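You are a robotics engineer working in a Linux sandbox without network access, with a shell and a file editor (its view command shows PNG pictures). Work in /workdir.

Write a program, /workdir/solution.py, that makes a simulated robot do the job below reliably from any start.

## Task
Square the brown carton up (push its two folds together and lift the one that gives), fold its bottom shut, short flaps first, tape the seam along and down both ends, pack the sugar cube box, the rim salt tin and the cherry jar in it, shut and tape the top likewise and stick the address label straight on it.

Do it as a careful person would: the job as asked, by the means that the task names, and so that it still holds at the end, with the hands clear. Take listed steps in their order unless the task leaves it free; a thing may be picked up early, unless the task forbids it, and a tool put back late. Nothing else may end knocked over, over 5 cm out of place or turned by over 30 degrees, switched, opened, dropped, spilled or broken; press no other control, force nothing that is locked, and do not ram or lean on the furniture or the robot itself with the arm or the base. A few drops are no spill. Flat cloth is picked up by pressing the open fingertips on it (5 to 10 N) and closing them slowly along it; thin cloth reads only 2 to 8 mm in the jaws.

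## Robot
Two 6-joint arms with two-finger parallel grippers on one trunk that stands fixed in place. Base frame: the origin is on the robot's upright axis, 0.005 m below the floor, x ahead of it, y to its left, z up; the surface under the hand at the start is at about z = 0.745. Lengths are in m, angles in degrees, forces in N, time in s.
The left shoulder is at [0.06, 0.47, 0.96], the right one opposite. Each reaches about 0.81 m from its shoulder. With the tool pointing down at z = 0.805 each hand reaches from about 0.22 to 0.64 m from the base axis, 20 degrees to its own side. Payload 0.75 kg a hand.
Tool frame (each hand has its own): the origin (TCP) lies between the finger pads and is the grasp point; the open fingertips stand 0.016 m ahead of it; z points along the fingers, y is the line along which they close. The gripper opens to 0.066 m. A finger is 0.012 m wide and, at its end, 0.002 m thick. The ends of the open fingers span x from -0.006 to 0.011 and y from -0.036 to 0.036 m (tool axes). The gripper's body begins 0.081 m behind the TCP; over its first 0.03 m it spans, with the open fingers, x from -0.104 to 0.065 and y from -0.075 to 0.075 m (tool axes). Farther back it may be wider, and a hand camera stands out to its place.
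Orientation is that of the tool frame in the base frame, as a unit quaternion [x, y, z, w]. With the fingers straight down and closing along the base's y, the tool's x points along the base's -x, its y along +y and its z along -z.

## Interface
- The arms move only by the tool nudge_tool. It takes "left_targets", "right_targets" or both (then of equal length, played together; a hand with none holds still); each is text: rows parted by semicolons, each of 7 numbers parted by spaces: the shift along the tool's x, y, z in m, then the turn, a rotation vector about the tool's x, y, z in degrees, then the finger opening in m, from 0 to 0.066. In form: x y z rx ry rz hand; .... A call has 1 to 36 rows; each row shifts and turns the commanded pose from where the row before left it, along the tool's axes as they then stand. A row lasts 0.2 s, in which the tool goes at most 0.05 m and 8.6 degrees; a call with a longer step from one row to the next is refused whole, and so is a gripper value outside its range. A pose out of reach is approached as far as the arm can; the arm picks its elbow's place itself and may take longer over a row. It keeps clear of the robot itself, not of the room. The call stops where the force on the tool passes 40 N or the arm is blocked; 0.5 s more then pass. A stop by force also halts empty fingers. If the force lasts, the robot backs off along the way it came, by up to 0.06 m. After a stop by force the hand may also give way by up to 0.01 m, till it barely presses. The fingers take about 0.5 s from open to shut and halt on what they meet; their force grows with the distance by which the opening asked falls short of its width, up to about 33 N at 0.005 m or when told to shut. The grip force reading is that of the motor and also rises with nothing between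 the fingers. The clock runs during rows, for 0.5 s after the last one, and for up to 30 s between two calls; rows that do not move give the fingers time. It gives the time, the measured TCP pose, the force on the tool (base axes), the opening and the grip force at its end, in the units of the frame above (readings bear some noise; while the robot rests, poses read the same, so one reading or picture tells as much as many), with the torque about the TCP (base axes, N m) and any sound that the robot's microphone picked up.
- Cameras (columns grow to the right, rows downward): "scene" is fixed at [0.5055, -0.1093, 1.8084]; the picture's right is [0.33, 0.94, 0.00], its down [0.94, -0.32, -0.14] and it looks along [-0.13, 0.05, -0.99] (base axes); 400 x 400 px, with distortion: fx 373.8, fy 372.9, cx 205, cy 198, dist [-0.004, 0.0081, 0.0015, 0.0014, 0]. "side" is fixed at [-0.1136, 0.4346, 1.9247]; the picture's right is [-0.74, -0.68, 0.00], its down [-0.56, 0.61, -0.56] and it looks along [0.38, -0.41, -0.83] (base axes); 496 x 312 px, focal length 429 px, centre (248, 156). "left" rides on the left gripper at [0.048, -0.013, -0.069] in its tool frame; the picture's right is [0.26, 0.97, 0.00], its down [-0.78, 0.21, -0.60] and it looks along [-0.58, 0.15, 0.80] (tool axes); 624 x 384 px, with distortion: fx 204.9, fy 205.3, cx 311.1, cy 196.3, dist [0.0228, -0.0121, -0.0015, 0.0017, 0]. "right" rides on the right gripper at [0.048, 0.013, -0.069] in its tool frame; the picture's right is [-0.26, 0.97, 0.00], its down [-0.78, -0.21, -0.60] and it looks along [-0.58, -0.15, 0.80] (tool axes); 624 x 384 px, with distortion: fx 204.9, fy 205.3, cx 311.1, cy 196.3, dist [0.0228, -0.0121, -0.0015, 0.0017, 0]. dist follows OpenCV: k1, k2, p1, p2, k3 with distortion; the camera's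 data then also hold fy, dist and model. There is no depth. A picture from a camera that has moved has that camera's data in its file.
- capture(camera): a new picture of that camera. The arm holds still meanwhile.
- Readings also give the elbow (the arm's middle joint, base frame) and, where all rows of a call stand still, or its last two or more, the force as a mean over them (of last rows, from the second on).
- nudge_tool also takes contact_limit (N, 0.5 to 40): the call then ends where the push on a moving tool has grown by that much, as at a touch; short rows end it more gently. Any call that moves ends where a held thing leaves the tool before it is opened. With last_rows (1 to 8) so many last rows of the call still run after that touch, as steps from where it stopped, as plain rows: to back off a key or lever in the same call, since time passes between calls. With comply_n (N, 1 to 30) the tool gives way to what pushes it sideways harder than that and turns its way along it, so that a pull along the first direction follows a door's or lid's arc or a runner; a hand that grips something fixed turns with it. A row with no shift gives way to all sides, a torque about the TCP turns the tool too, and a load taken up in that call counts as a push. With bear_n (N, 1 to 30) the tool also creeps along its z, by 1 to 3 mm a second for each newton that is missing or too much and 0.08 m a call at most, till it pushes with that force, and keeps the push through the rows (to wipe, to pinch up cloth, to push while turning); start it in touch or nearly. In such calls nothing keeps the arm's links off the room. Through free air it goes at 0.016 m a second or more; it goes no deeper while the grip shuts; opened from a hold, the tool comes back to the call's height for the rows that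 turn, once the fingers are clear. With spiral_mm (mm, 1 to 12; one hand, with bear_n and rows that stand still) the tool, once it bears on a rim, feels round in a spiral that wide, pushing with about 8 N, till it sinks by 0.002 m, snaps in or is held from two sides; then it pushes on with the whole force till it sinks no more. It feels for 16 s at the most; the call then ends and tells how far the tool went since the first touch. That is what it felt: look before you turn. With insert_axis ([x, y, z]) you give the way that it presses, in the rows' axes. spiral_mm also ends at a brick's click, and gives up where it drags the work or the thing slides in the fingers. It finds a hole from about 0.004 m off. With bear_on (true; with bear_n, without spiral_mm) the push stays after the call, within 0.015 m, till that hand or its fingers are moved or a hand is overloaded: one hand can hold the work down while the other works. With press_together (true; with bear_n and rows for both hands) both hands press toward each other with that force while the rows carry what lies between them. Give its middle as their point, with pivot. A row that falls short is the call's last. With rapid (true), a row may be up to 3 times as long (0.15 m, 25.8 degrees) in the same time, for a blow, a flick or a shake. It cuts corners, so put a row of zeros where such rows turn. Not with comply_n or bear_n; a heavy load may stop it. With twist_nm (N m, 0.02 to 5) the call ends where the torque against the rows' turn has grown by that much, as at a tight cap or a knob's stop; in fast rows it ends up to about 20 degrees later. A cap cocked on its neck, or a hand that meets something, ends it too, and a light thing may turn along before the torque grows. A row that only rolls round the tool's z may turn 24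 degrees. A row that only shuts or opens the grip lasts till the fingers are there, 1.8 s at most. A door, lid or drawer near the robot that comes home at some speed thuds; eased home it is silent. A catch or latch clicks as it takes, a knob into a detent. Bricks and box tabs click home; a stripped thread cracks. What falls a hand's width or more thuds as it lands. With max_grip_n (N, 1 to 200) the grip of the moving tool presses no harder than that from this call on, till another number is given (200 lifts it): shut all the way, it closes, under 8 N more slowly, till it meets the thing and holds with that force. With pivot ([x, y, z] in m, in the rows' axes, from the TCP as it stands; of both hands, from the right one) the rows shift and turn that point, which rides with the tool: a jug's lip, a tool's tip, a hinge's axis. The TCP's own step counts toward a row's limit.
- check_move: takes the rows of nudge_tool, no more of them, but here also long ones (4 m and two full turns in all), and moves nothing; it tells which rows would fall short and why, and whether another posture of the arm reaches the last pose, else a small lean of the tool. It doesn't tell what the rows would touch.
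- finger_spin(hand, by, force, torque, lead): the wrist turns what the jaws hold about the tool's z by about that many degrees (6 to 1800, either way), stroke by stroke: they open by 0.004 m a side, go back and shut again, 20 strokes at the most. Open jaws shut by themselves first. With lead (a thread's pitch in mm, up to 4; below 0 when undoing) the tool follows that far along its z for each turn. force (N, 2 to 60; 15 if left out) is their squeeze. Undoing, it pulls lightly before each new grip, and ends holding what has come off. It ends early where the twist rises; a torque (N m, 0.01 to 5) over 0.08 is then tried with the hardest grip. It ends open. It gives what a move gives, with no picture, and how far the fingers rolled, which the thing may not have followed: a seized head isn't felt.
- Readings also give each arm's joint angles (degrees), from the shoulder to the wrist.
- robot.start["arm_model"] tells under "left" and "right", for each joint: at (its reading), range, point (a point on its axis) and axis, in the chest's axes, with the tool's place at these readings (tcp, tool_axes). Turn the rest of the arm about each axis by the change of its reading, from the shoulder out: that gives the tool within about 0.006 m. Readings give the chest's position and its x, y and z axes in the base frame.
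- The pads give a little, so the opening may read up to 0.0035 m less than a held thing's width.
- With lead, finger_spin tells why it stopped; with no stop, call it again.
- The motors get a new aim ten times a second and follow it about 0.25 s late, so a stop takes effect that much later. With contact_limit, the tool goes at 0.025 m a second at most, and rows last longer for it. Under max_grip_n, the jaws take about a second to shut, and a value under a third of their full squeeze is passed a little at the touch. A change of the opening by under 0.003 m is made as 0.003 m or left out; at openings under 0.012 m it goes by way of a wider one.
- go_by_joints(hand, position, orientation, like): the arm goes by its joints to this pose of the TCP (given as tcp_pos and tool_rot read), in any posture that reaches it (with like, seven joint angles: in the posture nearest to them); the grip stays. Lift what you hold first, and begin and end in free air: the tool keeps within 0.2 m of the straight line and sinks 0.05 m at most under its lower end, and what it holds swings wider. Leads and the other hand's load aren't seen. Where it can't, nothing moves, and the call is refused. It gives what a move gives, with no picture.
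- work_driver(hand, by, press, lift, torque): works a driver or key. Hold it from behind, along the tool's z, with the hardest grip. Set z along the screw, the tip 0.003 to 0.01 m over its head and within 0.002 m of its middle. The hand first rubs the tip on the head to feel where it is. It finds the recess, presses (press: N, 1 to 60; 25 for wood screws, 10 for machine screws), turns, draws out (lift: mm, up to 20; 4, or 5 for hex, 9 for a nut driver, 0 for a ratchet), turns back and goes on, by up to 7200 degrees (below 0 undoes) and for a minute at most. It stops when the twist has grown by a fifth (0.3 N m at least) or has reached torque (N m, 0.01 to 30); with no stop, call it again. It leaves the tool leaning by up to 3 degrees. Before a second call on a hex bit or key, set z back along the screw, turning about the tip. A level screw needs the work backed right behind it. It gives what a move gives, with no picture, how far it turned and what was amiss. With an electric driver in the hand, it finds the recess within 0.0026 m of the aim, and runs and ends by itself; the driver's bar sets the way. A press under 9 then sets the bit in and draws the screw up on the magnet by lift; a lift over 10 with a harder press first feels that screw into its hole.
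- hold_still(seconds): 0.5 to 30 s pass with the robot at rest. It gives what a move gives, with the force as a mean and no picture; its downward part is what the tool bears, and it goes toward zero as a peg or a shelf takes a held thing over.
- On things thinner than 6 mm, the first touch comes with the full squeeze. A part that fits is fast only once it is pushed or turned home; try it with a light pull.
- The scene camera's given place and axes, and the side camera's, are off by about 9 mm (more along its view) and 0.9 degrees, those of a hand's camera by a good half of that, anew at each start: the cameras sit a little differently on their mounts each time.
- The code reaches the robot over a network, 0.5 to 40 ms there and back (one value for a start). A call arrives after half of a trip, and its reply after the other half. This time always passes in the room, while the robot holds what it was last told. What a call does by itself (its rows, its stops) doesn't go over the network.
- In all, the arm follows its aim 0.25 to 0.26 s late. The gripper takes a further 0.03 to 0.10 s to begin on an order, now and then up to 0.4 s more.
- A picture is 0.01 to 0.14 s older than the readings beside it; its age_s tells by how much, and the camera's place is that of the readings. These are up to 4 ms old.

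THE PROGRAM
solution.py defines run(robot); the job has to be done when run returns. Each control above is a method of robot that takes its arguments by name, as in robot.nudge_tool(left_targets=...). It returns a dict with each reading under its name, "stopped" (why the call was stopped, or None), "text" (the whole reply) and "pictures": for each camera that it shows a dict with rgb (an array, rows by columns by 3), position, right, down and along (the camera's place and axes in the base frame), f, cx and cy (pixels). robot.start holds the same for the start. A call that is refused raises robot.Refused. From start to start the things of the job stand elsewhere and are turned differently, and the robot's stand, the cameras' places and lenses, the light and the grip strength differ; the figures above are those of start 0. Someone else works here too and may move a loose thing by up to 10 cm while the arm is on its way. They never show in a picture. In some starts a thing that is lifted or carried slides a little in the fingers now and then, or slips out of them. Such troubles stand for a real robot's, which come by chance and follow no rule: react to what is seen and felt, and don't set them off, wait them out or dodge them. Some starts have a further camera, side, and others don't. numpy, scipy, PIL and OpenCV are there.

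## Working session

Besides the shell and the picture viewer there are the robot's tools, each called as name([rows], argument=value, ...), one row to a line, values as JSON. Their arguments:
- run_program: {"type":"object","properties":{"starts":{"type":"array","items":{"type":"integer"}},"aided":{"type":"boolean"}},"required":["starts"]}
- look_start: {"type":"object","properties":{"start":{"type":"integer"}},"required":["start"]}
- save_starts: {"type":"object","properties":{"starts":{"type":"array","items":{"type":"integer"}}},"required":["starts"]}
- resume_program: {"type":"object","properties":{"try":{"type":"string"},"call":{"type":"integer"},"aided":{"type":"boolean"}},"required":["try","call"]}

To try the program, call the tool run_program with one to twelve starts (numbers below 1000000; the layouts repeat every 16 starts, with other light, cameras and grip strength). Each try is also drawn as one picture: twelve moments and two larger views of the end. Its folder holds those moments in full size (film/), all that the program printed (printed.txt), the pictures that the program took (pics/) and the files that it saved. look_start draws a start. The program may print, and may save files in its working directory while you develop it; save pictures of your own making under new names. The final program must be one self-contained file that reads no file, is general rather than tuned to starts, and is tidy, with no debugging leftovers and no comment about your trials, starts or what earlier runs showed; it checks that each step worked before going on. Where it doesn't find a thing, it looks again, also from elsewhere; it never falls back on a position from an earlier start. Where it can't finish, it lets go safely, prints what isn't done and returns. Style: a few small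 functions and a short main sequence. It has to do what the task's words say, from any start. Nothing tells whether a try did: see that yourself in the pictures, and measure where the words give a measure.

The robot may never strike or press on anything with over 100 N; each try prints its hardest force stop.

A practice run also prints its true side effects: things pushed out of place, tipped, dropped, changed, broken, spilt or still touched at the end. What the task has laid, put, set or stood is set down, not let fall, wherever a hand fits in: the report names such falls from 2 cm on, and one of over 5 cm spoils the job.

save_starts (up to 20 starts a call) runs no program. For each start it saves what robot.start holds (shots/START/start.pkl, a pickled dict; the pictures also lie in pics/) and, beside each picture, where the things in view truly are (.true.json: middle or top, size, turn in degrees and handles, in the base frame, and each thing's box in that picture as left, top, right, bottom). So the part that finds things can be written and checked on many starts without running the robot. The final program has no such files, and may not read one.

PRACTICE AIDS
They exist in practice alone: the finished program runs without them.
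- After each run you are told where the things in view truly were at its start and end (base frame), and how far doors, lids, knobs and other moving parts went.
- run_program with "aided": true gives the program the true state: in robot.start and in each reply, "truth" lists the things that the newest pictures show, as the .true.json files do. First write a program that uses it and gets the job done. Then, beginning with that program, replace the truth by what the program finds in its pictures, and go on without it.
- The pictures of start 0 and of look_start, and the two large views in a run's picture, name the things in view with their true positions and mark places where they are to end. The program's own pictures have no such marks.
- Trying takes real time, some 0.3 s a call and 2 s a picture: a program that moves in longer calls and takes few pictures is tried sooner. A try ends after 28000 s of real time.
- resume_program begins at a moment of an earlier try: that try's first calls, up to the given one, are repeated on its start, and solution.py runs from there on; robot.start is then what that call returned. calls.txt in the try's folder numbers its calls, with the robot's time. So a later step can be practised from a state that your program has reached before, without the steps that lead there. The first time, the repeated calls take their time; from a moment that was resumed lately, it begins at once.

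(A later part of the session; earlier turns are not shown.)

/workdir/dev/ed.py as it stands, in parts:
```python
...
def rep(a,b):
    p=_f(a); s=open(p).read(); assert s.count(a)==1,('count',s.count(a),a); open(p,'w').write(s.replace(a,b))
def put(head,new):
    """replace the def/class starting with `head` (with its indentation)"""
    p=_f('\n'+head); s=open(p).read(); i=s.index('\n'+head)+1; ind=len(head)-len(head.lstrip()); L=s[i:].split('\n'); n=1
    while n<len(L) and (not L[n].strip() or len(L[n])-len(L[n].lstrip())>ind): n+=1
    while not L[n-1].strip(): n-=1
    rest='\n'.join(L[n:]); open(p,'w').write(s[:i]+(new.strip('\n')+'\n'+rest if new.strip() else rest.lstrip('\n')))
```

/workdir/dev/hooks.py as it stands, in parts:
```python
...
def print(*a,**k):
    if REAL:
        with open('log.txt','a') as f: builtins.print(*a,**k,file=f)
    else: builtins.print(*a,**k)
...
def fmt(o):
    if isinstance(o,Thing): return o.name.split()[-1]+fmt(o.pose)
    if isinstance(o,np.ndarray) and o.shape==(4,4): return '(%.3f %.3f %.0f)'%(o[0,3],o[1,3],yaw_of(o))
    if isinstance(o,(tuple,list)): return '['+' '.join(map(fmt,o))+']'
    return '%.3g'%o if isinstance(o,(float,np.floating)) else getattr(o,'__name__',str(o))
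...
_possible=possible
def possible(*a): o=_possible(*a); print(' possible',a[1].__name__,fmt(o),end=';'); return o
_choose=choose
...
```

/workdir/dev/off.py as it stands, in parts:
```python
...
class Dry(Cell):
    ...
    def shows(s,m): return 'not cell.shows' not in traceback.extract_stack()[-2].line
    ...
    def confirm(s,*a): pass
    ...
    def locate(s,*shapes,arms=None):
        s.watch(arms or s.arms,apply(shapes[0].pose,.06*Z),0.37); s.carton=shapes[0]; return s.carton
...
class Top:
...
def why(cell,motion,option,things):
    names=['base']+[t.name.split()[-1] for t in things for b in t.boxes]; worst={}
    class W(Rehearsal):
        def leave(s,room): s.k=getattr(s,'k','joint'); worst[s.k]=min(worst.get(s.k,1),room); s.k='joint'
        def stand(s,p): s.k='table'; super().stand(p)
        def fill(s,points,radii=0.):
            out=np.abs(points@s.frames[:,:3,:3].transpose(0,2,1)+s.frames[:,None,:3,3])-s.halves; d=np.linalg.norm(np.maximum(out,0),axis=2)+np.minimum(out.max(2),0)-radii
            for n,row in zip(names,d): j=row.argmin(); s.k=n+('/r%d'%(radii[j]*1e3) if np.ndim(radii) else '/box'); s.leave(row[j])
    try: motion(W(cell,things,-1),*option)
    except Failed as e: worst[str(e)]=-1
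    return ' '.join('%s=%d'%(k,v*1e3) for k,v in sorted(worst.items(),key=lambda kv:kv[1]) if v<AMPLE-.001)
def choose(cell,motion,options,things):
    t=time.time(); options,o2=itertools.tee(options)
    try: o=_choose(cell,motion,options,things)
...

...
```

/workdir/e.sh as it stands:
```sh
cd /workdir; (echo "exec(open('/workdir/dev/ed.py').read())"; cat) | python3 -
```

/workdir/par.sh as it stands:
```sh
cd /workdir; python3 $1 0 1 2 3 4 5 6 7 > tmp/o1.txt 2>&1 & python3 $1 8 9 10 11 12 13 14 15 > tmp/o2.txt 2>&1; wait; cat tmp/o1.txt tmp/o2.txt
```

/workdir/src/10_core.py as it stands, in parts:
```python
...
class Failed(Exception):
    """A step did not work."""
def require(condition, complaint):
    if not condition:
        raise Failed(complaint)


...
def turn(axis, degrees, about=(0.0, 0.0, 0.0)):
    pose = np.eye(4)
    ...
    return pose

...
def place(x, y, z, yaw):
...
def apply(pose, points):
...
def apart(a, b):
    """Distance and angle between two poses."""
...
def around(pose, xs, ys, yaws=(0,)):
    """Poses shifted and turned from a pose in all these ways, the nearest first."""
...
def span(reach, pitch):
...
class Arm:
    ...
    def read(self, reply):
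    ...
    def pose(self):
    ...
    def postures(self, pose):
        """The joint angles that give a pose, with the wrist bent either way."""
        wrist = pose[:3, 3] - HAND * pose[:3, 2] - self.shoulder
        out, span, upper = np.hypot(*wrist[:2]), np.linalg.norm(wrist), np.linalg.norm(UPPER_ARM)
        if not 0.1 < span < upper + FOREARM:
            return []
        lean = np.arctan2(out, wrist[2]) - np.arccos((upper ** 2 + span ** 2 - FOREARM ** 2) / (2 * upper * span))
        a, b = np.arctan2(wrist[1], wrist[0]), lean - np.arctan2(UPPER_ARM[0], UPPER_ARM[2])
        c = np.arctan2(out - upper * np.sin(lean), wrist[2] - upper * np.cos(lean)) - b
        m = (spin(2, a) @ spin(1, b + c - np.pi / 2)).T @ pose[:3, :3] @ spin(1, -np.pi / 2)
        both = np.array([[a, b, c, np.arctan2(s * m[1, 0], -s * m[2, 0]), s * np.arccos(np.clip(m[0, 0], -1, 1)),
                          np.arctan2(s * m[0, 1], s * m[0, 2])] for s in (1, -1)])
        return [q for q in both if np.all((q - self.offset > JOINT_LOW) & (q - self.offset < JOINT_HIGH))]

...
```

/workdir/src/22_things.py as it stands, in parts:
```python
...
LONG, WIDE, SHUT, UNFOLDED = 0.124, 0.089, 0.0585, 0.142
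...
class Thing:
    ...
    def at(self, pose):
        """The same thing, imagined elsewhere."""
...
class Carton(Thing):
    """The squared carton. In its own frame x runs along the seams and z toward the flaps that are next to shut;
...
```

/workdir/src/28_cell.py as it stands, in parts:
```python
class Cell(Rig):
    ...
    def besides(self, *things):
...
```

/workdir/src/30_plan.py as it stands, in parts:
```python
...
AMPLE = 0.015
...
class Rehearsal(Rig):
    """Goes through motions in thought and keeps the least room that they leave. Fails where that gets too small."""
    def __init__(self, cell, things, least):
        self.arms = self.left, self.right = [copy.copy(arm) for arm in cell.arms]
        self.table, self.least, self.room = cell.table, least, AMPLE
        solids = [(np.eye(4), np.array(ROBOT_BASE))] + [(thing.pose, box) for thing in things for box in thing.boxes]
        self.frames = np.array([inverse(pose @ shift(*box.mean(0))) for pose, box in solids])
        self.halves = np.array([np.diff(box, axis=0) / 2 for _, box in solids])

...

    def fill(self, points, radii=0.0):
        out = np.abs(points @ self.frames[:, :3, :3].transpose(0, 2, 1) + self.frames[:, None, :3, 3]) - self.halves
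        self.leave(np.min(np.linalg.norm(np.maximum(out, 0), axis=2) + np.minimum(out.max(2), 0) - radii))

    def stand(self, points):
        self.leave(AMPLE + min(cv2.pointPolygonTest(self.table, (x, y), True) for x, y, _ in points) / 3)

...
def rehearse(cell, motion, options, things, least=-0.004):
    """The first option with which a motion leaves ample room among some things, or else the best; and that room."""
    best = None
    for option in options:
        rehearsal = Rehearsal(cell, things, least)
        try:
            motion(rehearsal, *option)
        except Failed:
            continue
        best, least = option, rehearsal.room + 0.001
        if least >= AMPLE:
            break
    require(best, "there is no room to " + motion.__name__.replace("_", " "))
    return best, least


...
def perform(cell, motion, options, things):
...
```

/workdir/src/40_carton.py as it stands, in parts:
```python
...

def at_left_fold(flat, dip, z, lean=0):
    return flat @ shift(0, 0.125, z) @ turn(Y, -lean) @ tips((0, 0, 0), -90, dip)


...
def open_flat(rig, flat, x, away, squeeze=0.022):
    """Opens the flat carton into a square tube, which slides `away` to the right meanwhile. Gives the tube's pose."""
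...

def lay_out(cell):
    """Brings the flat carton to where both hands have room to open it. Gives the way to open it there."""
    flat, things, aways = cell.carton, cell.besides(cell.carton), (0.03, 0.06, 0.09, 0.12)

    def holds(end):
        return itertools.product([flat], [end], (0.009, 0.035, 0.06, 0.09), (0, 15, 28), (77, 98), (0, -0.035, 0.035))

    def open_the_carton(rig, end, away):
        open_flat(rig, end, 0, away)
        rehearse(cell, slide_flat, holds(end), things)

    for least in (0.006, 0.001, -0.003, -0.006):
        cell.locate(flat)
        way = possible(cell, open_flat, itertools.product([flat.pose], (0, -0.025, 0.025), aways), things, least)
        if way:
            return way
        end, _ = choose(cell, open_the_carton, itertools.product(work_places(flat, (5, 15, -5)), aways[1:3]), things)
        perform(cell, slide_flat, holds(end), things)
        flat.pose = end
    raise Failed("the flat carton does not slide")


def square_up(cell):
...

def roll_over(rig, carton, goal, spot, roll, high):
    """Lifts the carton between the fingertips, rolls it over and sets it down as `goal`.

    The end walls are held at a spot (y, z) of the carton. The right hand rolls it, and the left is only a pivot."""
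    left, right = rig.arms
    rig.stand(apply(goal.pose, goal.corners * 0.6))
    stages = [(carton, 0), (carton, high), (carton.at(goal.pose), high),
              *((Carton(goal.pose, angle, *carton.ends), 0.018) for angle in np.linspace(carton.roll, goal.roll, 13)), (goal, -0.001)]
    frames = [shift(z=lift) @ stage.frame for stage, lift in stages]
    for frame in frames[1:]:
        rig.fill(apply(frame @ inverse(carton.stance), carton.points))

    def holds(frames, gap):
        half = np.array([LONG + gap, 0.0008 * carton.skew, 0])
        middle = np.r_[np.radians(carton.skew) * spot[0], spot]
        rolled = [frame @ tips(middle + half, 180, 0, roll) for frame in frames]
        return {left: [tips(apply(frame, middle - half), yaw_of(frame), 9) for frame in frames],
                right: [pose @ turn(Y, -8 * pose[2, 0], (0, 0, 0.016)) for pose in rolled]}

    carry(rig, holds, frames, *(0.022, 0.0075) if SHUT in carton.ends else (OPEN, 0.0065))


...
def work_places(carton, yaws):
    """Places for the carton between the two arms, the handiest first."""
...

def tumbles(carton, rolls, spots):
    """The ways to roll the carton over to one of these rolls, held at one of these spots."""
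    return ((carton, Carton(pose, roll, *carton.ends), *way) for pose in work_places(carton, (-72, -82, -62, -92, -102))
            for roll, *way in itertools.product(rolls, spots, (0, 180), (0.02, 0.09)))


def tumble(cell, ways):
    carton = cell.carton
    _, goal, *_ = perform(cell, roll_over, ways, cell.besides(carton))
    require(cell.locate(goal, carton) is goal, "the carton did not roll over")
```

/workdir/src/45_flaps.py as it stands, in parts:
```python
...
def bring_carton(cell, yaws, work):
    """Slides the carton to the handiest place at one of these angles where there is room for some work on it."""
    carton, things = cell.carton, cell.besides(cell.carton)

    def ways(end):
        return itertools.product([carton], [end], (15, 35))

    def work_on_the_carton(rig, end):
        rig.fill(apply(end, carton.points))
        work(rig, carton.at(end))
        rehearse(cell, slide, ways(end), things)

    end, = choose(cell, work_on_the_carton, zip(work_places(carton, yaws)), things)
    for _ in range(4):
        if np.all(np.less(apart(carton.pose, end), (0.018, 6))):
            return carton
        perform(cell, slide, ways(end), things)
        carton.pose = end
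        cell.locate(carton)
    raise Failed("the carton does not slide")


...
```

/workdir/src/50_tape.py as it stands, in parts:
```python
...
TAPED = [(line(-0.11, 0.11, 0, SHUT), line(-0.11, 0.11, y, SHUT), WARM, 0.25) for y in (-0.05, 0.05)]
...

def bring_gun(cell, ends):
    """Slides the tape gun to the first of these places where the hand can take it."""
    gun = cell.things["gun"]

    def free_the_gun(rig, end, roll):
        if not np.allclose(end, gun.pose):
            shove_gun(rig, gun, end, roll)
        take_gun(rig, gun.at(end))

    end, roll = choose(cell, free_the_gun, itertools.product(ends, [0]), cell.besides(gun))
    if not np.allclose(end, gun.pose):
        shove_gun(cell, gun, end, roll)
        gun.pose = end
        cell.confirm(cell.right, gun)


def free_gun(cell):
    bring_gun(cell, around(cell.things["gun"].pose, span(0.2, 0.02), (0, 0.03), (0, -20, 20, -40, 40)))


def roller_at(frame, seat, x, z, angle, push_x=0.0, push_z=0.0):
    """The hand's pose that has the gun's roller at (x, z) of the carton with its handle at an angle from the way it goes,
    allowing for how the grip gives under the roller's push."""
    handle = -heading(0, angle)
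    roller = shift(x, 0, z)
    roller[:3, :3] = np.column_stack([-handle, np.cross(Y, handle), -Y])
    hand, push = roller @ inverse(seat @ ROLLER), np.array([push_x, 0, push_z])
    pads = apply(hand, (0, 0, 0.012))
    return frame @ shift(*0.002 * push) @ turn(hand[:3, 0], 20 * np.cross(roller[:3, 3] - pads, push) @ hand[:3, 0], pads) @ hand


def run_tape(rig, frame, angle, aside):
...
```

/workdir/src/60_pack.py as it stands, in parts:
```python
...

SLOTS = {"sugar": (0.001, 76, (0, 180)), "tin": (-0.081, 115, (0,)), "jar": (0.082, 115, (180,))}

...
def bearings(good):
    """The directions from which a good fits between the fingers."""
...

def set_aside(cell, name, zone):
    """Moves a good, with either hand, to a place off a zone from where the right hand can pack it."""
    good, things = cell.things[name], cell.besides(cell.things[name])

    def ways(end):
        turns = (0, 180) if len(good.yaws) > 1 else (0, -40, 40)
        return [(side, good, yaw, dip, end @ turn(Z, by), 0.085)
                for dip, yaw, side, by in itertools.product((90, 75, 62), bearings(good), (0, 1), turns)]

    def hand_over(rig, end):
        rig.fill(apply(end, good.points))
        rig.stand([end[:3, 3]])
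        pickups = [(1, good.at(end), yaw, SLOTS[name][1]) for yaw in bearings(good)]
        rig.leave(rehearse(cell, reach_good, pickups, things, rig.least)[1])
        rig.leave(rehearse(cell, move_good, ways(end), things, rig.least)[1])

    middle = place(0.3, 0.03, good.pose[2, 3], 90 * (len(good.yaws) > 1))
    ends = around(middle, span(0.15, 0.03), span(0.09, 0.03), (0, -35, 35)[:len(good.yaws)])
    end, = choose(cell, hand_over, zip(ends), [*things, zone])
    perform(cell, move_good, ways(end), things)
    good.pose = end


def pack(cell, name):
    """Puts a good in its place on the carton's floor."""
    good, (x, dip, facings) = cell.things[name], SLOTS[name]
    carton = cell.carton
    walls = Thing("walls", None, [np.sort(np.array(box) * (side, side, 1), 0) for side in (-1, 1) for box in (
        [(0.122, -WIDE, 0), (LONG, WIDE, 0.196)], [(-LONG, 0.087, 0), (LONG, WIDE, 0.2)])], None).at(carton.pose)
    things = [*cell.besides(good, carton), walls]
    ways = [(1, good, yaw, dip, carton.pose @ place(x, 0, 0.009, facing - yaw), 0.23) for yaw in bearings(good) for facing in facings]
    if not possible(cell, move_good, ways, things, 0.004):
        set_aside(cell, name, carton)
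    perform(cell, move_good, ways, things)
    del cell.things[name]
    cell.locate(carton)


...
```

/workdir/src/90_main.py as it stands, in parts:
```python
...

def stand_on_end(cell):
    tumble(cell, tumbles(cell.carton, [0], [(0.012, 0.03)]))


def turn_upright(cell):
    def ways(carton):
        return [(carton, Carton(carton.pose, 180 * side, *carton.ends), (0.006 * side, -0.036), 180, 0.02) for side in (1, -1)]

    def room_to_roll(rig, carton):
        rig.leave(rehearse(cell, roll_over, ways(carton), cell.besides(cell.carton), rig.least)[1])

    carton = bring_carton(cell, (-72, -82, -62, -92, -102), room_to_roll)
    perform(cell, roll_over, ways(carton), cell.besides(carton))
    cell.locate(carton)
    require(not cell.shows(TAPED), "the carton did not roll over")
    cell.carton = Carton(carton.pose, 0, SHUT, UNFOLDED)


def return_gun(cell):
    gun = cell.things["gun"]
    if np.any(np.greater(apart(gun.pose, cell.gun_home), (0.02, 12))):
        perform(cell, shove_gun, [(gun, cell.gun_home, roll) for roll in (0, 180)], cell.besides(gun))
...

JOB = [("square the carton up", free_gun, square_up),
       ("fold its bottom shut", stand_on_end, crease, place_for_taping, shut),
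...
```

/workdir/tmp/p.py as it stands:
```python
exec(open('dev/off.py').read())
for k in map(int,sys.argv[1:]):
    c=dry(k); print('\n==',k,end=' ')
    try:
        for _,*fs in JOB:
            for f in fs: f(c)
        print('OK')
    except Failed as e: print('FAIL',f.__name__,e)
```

```bash
cd /workdir && sh e.sh <<'E'
rep("c = np.arctan2(out - upper * np.sin(lean), wrist[2] - upper * np.cos(lean)) - b","c = (np.arctan2(out - upper * np.sin(lean), wrist[2] - upper * np.cos(lean)) - b) % (2 * np.pi)")
rep("        self.table, self.least, self.room = cell.table, least, AMPLE","        self.cell, self.things, self.least, self.room = cell, things, least, AMPLE")
rep("cv2.pointPolygonTest(self.table,","cv2.pointPolygonTest(self.cell.table,")
rep('''    def fill(self, points, radii=0.0):''','''    def also(self, motion, options, things=None):
        """Counts the room that a separate motion has at best."""
        self.leave(rehearse(self.cell, motion, options, self.things if things is None else things, self.least)[1])

    def fill(self, points, radii=0.0):''')
rep('''        best, least = option, rehearsal.room + 0.001
        if least >= AMPLE:
            break
    require(best, "there is no room to " + motion.__name__.replace("_", " "))
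    return best, least
''','''        best, least = (option, rehearsal.room), rehearsal.room + 0.001
        if least >= 0.8 * AMPLE:
            break
    require(best, "there is no room to " + motion.__name__.replace("_", " "))
    return best
''')
put("def lay_out(",'''
def lay_out(cell):
    """Brings the flat carton to where both hands have room to open it. Gives the way to open it there."""
    flat, things, aways = cell.carton, cell.besides(cell.carton), (0.03, 0.06, 0.09, 0.12)

    def holds(end):
        return itertools.product([flat], [end], (0.009, 0.035, 0.06, 0.09), (0, 15, 28), (77, 98), (0, -0.035, 0.035))

    def open_the_carton(rig, end, away):
        open_flat(rig, end, 0, away)
        rig.also(slide_flat, holds(end))

    for least in (0.006, 0.001, -0.003, -0.006):
        cell.locate(flat)
        way = possible(cell, open_flat, itertools.product([flat.pose], (0, -0.025, 0.025), aways), things, least)
        if way:
            return way
        end, _ = make_room(cell, open_the_carton, itertools.product(work_places(flat, (5, 15, -5)), aways[1:3]))
        perform(cell, slide_flat, holds(end), things)
        flat.pose = end
    raise Failed("the flat carton does not slide")
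''')
put("def tumbles(","")
put("def tumble(",'''
def stand_on_end(cell):
    """Stands the tube up with its bottom flaps on top."""
    carton = cell.carton
    goals = [Carton(pose, 0, *carton.ends) for pose in work_places(carton, ACROSS)]
    way = make_room(cell, roll_over, itertools.product([carton], goals, [(0.012, 0.03)], (0.02, 0.09)))
    roll_over(cell, *way)
    require(cell.locate(way[1], carton) is way[1], "the carton did not roll over")


def turn_upright(cell):
    """Rolls the carton over onto its taped bottom."""
    def ways(carton):
        return [(carton, Carton(carton.pose, 180 * side, *carton.ends), (0.006 * side, -0.036), 0.02) for side in (1, -1)]

    carton = bring_carton(cell, ACROSS, lambda rig, placed: rig.also(roll_over, ways(placed)))
    perform(cell, roll_over, ways(carton), cell.besides(carton))
    cell.locate(carton)
    require(not cell.shows(TAPED), "the carton did not roll over")
    cell.carton = Carton(carton.pose, 0, SHUT, UNFOLDED)
''')
s=open('src/90_main.py').read(); s=s[:s.index('def stand_on_end')]+s[s.index('JOB = '):].replace('free_gun, square_up','square_up'); open('src/90_main.py','w').write(s)
rep("def roll_over(rig, carton, goal, spot, roll, high):","def roll_over(rig, carton, goal, spot, high):")
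rep("180, 0, roll) for frame","180, 0, 180) for frame")
rep("def at_left_fold(","ACROSS = (-72, -82, -62, -92, -102)\n\n\ndef at_left_fold(")
rep("        rehearse(cell, slide, ways(end), things)\n","        rig.also(slide, ways(end))\n")
rep("end, = choose(cell, work_on_the_carton, zip(work_places(carton, yaws)), things)","end, = make_room(cell, work_on_the_carton, zip(work_places(carton, yaws)))")
rep("[end], (15, 35))","[end], (15, 35, 50))")
put("def bring_gun(","")
put("def free_gun(",'''
def free_gun(cell):
    """Slides the tape gun to where the hand can take it, unless it can as it lies."""
    gun = cell.things["gun"]
    if not possible(cell, take_gun, [(gun,)], cell.besides(gun), 0.003):
        move_away(cell, gun, gun.pose, lambda rig, moved: rig.also(take_gun, [(moved,)]))


def return_gun(cell):
    gun = cell.things["gun"]
    if np.any(np.greater(apart(gun.pose, cell.gun_home), (0.025, 12))):
        perform(cell, *removals(gun, cell.gun_home), cell.besides(gun))
        gun.pose = cell.gun_home
        cell.confirm(cell.right, gun)
''')
put("def set_aside(",'''
def removals(thing, end):
    """The motion that takes a loose thing to another place on the table, and its options."""
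    if thing.name == "tape gun":
        return shove_gun, [(thing, end, roll) for roll in (0, 180)]
    return move_good, [(side, thing, yaw, dip, end @ turn(Z, by), 0.085) for dip, yaw, side, by in itertools.product(
        (90, 75, 62), bearings(thing), (0, 1), (0, 180) if len(thing.yaws) > 1 else (0, -40, 40))]


def move_away(cell, thing, near, check):
    """Moves a loose thing to the place nearest to a pose at which it passes a rehearsed check."""
    def move_it_away(rig, end):
        rig.fill(apply(end, thing.points))
        rig.stand([end[:3, 3]])
        check(rig, thing.at(end))
        rig.also(*removals(thing, end))

    ends = around(near, span(0.21, 0.03), span(0.09, 0.03), (0, -30, 30)[:len(thing.yaws)])
    end, = choose(cell, move_it_away, zip(ends), cell.besides(thing))
    perform(cell, *removals(thing, end), cell.besides(thing))
    thing.pose = end


def make_room(cell, motion, options):
    """Chooses an option for a motion of the carton. If all are cramped, a loose thing is moved out of the way."""
    options, things = list(options), cell.besides(cell.carton)
    for thing in [None] + [cell.things[name] for name in ("gun", *SLOTS) if name in cell.things]:
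        option = possible(cell, motion, options, cell.besides(cell.carton, thing), 0.003)
        if option:
            if thing:
                move_away(cell, thing, thing.pose, lambda rig, moved: rig.also(motion, [option], [moved, *cell.besides(cell.carton, thing)]))
            return option
    return choose(cell, motion, options, things)
''')
rep('''SLOTS = {"sugar": (0.001, 76, (0, 180)), "tin": (-0.081, 115, (0,)), "jar": (0.082, 115, (180,))}''',
'''SLOTS = {"sugar": (0.001, [(0, 76), (180, 76)]), "tin": (-0.081, [(0, 115), (180, 53)]), "jar": (0.082, [(180, 115), (0, 53)])}''')
rep("good, (x, dip, facings) = cell.things[name], SLOTS[name]\n    carton = cell.carton","carton, good, (x, leanings) = cell.carton, cell.things[name], SLOTS[name]")
rep('''    ways = [(1, good, yaw, dip, carton.pose @ place(x, 0, 0.009, facing - yaw), 0.23) for yaw in bearings(good) for facing in facings]
    if not possible(cell, move_good, ways, things, 0.004):
        set_aside(cell, name, carton)
    perform(cell, move_good, ways, things)
''','''
    def ways(good):
        return [(1, good, yaw, dip, carton.pose @ place(x, 0, 0.009, facing - yaw), 0.23) for facing, dip in leanings for yaw in bearings(good)]

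    if not possible(cell, move_good, ways(good), things, 0.005):
        handy = place(0.3, 0.03, good.pose[2, 3], 90 * (len(good.yaws) > 1))
        move_away(cell, good, handy, lambda rig, moved: rig.also(move_good, ways(moved), things))
    perform(cell, move_good, ways(good), things)
''')
rep('''def possible(*a): o=_possible(*a); print(' possible',a[1].__name__,fmt(o),end=';'); return o''',
'''def possible(cell,motion,options,things,least):
    t=time.time(); o=_possible(cell,motion,options,things,least)
    if o: r=Rehearsal(cell,things,-1); motion(r,*o)
    print(' ?%s %.0fs'%(motion.__name__,time.time()-t),*([fmt(o).replace('carton',''),why(cell,motion,o,things) if 'why' in globals() else 'room %.0f'%(r.room*1e3)] if o else ['no']),end=';'); return o''')
rep("        def stand(s,p): s.k='table'; super().stand(p)\n","        def stand(s,p): s.k='table'; super().stand(p)\n        def also(s,m,*a): s.k=m.__name__; super().also(m,*a)\n")
rep("if v<AMPLE-.001)","if v<.011)")
E
sed -i "s/print('FAIL',f.__name__,e)/print('FAIL',e,[x.name for x in traceback.extract_tb(e.__traceback__)][1:])/" tmp/p.py
cat > po.sh <<'E'
cd /workdir; grep -v "^$" tmp/o.txt | python3 -c "
import sys,re
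for blk in sys.stdin.read().split('== ')[1:]:
    k=blk.split()[0]; out=[]
    for it in re.split(r'[;\n]',blk[len(k):]):
        it=it.strip(); m=[int(x) for x in re.findall(r'=(-?\d+)',it)]; t=re.findall(r' (\d+)s ',it)
        if (m and min(m)<${1:-6}) or it.startswith(('FAIL','NO','OK','!','move_it')) or 'Error' in it or (t and int(t[0])>25): out.append(re.sub(r'\b0\.','.',it)[:170])
    print(k,'; '.join(out))"
E
time sh par.sh tmp/p.py > tmp/o.txt 2>&1; sh po.sh
```

```text
0 NO open_the_carton [(.380 -.180 5) .06] jar/r9=-24 jar/r5=-15 slide_flat=-8 gun/r14=-1 box/box=5 jar/box=8; FAIL there is no room to open the carton ['square_up', 'lay_out', 'make_room', 'choose', 'choose', 'rehearse', 'require']
1 NO move_it_away [(.300 .030 90)] move_good=-24; FAIL there is no room to move it away ['pack_all', 'pack', 'move_away', 'choose', 'choose', 'rehearse', 'require']
2 move_it_away 0s [(.330 .090 90)]; move_it_away 3s [(.360 .030 0)]; crease_short_flaps 0s [(.380 -.180 -72) 110 0] joint=2; NO stick_label [feeder(.606 .046 -40) (.480 -.155 -52) 90] the right arm does not reach=-1000; FAIL there is no room to stick label ['label', 'perform', 'choose', 'choose', 'rehearse', 'require']
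3 move_it_away 0s [(.494 -.574 -16)]; move_it_away 0s [(.464 -.604 -16)]; FAIL the right arm does not reach ['tape', 'put_back', 'enter', 'entry']
4 NO move_it_away [(.300 .030 90)] move_good=-29 tin/box=-11; FAIL there is no room to move it away ['pack_all', 'pack', 'move_away', 'choose', 'choose', 'rehearse', 'require']
5 crease_short_flaps 0s [(.400 -.180 -72) 110 0] joint=0; move_it_away 6s [(.300 .060 90)] move_good=8; move_it_away 0s [(.270 .030 0)]; OK
6 ?open_the_carton 7s [(.360 -.155 -5) .06] slide_flat=4 jar/r15=8; slide_flat 1s [(.332 -.089 -9) (.360 -.155 -5) .009 0 98 0] gun/r14=4 jar/r14=10 jar/r9=10 jar/r5=10; move_it_away 1s [(.362 .147 25)] roll_over=7; move_it_away 0s [(.394 -.581 19)]; move_it_away 1s [(.270 .120 90)] move_good=10; move_it_away 5s [(.330 .030 0)] move_good=4; move_good 0s [1 tin(.330 .030 0) 330 53 (.329 -.075 128) .23] base/r15=4 joint=5; NO shove_gun [gun(.394 -.581 19) (.304 -.581 19) 0] base/box=-9 base/r15=10; FAIL there is no room to shove gun ['return_gun', 'perform', 'choose', 'choose', 'rehearse', 'require']
7 move_it_away 0s [(.468 -.573 -24)]; move_it_away 0s [(.330 .090 90)]; move_it_away 0s [(.270 .030 0)]; move_it_away 4s [(.330 .090 0)]; crease_short_flaps 0s [(.380 -.180 -72) 110 0] joint=2; OK
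8 NO crease_short_flaps [(.380 -.255 -72) 110 0] the left arm does not reach=-1000; FAIL there is no room to crease short flaps ['crease', 'perform', 'choose', 'choose', 'rehearse', 'require']
9 move_it_away 0s [(.408 -.632 -10)]; move_it_away 0s [(.300 .030 0)]; work_on_the_carton 9s [(.400 -.180 -52)] base/r15=1 base/r35=10; run_tape 0s [(.400 -.180 -52) 118 0] base/r15=1; NO shove_gun [gun(.408 -.632 -10) (.318 -.632 -10) 0] base/box=-4 base/r15=9; FAIL there is no room to shove gun ['return_gun', 'perform', 'choose', 'choose', 'rehearse', 'require']
10 move_it_away 0s [(.465 -.625 -1)]; crease_short_flaps 0s [(.400 -.180 -72) 110 0] joint=0; move_it_away 6s [(.300 -.030 90)] move_good=-1; move_good 0s [0 box(.253 .182 -98) 0 62 (.300 -.030 -90) .085] base/r15=-1; move_it_away 1s [(.270 .060 0)]; NO work_on_the_carton [(.380 -.180 -42)] base/r15=-33 base/r35=2 slide=2 base/r13=6; FAIL there is no room to work on the carton ['place_for_taping', 'bring_carton', 'make_room', 'choose', 'choose', 'rehearse', 'require']
11 move_it_away 0s [(.410 -.689 3)]; move_it_away 1s [(.330 .090 90)]; move_it_away 3s [(.360 .030 0)]; move_it_away 2s [(.360 .030 0)]; FAIL the left arm does not reach ['label', 'perform', 'stick_label', 'move', 'trace']
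12 FAIL the left arm does not reach ['crease', 'perform', 'crease_short_flaps', 'move', 'trace']
13 ?open_the_carton 35s no; move_it_away 0s [(.392 .049 4)]; move_it_away 0s [(.427 -.577 2)]; move_it_away 2s [(.270 .120 90)] move_good=9; move_it_away 10s [(.360 .060 0)] move_good=2; move_good 0s [1 tin(.360 .060 0) 0 53 (.389 -.050 98) .23] walls/r15=2; move_it_away 4s [(.360 .120 0)]; OK
14 ?open_the_carton 6s [(.400 -.130 15) .06] slide_flat=5 jar/box=8; slide_flat 0s [(.339 -.093 -1) (.400 -.130 15) .009 15 98 0] gun/r14=5 tin/r5=6 tin/r2=8 tin/r9=10; move_it_away 2s [(.524 -.548 9)]; NO move_it_away [(.300 .030 90)] move_good=-13; FAIL there is no room to move it away ['pack_all', 'pack', 'move_away', 'choose', 'choose', 'rehearse', 'require']
15 crease_short_flaps 0s [(.400 -.180 -72) 110 0] joint=0; move_it_away 0s [(.416 -.479 -11)]; ?work_on_the_carton 9s [(.380 -.130 -92)] roll_over=5; roll_over 0s [(.380 -.130 -92) (.380 -.130 -92) [-.006 -.036] .02] jar/r15=5 gun/r30=10; NO move_it_away [(.300 .030 90)] move_good=-32 carton/box=-11; FAIL there is no room to move it away ['pack_all', 'pack', 'move_away', 'choose', 'choose', 'rehearse', 'require']
real	5m45.396s
user	8m53.102s
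sys	0m0.307s
```

```bash
cd /workdir && ls && wc -l src/*.py dev/hooks.py dev/off.py && cat b.sh g.sh e.sh par.sh po.sh last.sh && cat tmp/p.py
```

```text
__pycache__
b.sh
crop.py
d.sh
dev
e.sh
g.sh
last.sh
montage.py
old
par.sh
pics
po.sh
runs
shots
solution.py
src
stack.py
start0
tmp
tr.sh
  383 src/10_core.py
  169 src/20_view.py
   92 src/22_things.py
   60 src/25_eyes.py
  161 src/28_cell.py
  100 src/30_plan.py
  202 src/40_carton.py
  125 src/45_flaps.py
  128 src/50_tape.py
  104 src/60_pack.py
   45 src/70_label.py
   36 src/90_main.py
  162 dev/hooks.py
   94 dev/off.py
 1861 total
cd /workdir; cat src/*.py dev/hooks.py dev/$1.py > solution.py; python3 -m py_compile solution.py && echo built
# g.sh path 'step,step' [extra code]
cd /workdir; printf '%b\ndef go(c):\n    for f in (%s,): f(c)\ndef run(robot): steps(robot,"%s",%s)\n' "$3" "$2" "$1" "$2" > dev/rg.py; if [ -n "$DRY" ]; then sh d.sh rg $1; else sh b.sh rg; fi
cd /workdir; (echo "exec(open('/workdir/dev/ed.py').read())"; cat) | python3 -
cd /workdir; python3 $1 0 1 2 3 4 5 6 7 > tmp/o1.txt 2>&1 & python3 $1 8 9 10 11 12 13 14 15 > tmp/o2.txt 2>&1; wait; cat tmp/o1.txt tmp/o2.txt
cd /workdir; grep -v "^$" tmp/o.txt | python3 -c "
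import sys,re
for blk in sys.stdin.read().split('== ')[1:]:
    k=blk.split()[0]; out=[]
    for it in re.split(r'[;\n]',blk[len(k):]):
        it=it.strip(); m=[int(x) for x in re.findall(r'=(-?\d+)',it)]; t=re.findall(r' (\d+)s ',it)
        if (m and min(m)<${1:-6}) or it.startswith(('FAIL','NO','OK','!','move_it')) or 'Error' in it or (t and int(t[0])>25): out.append(re.sub(r'\b0\.','.',it)[:170])
    print(k,'; '.join(out))"
cd /workdir; N=${N:-$(ls runs | sort | tail -1 | cut -d_ -f1)}; for D in runs/${N}_*; do echo "== $D"; cat $D/log.txt 2>/dev/null | grep -v "${V:-^$}" | sed 's/  */ /g; s/\b0\././g; s/\[ /[/g; s/\. / /g; s/\.\]/]/g; s/carton(/(/g' | cut -c1-${W:-330}; done
exec(open('dev/off.py').read())
for k in map(int,sys.argv[1:]):
    c=dry(k); print('\n==',k,end=' ')
    try:
        for _,*fs in JOB:
            for f in fs: f(c)
        print('OK')
    except Failed as e: print('FAIL',e,[x.name for x in traceback.extract_tb(e.__traceback__)][1:])
```

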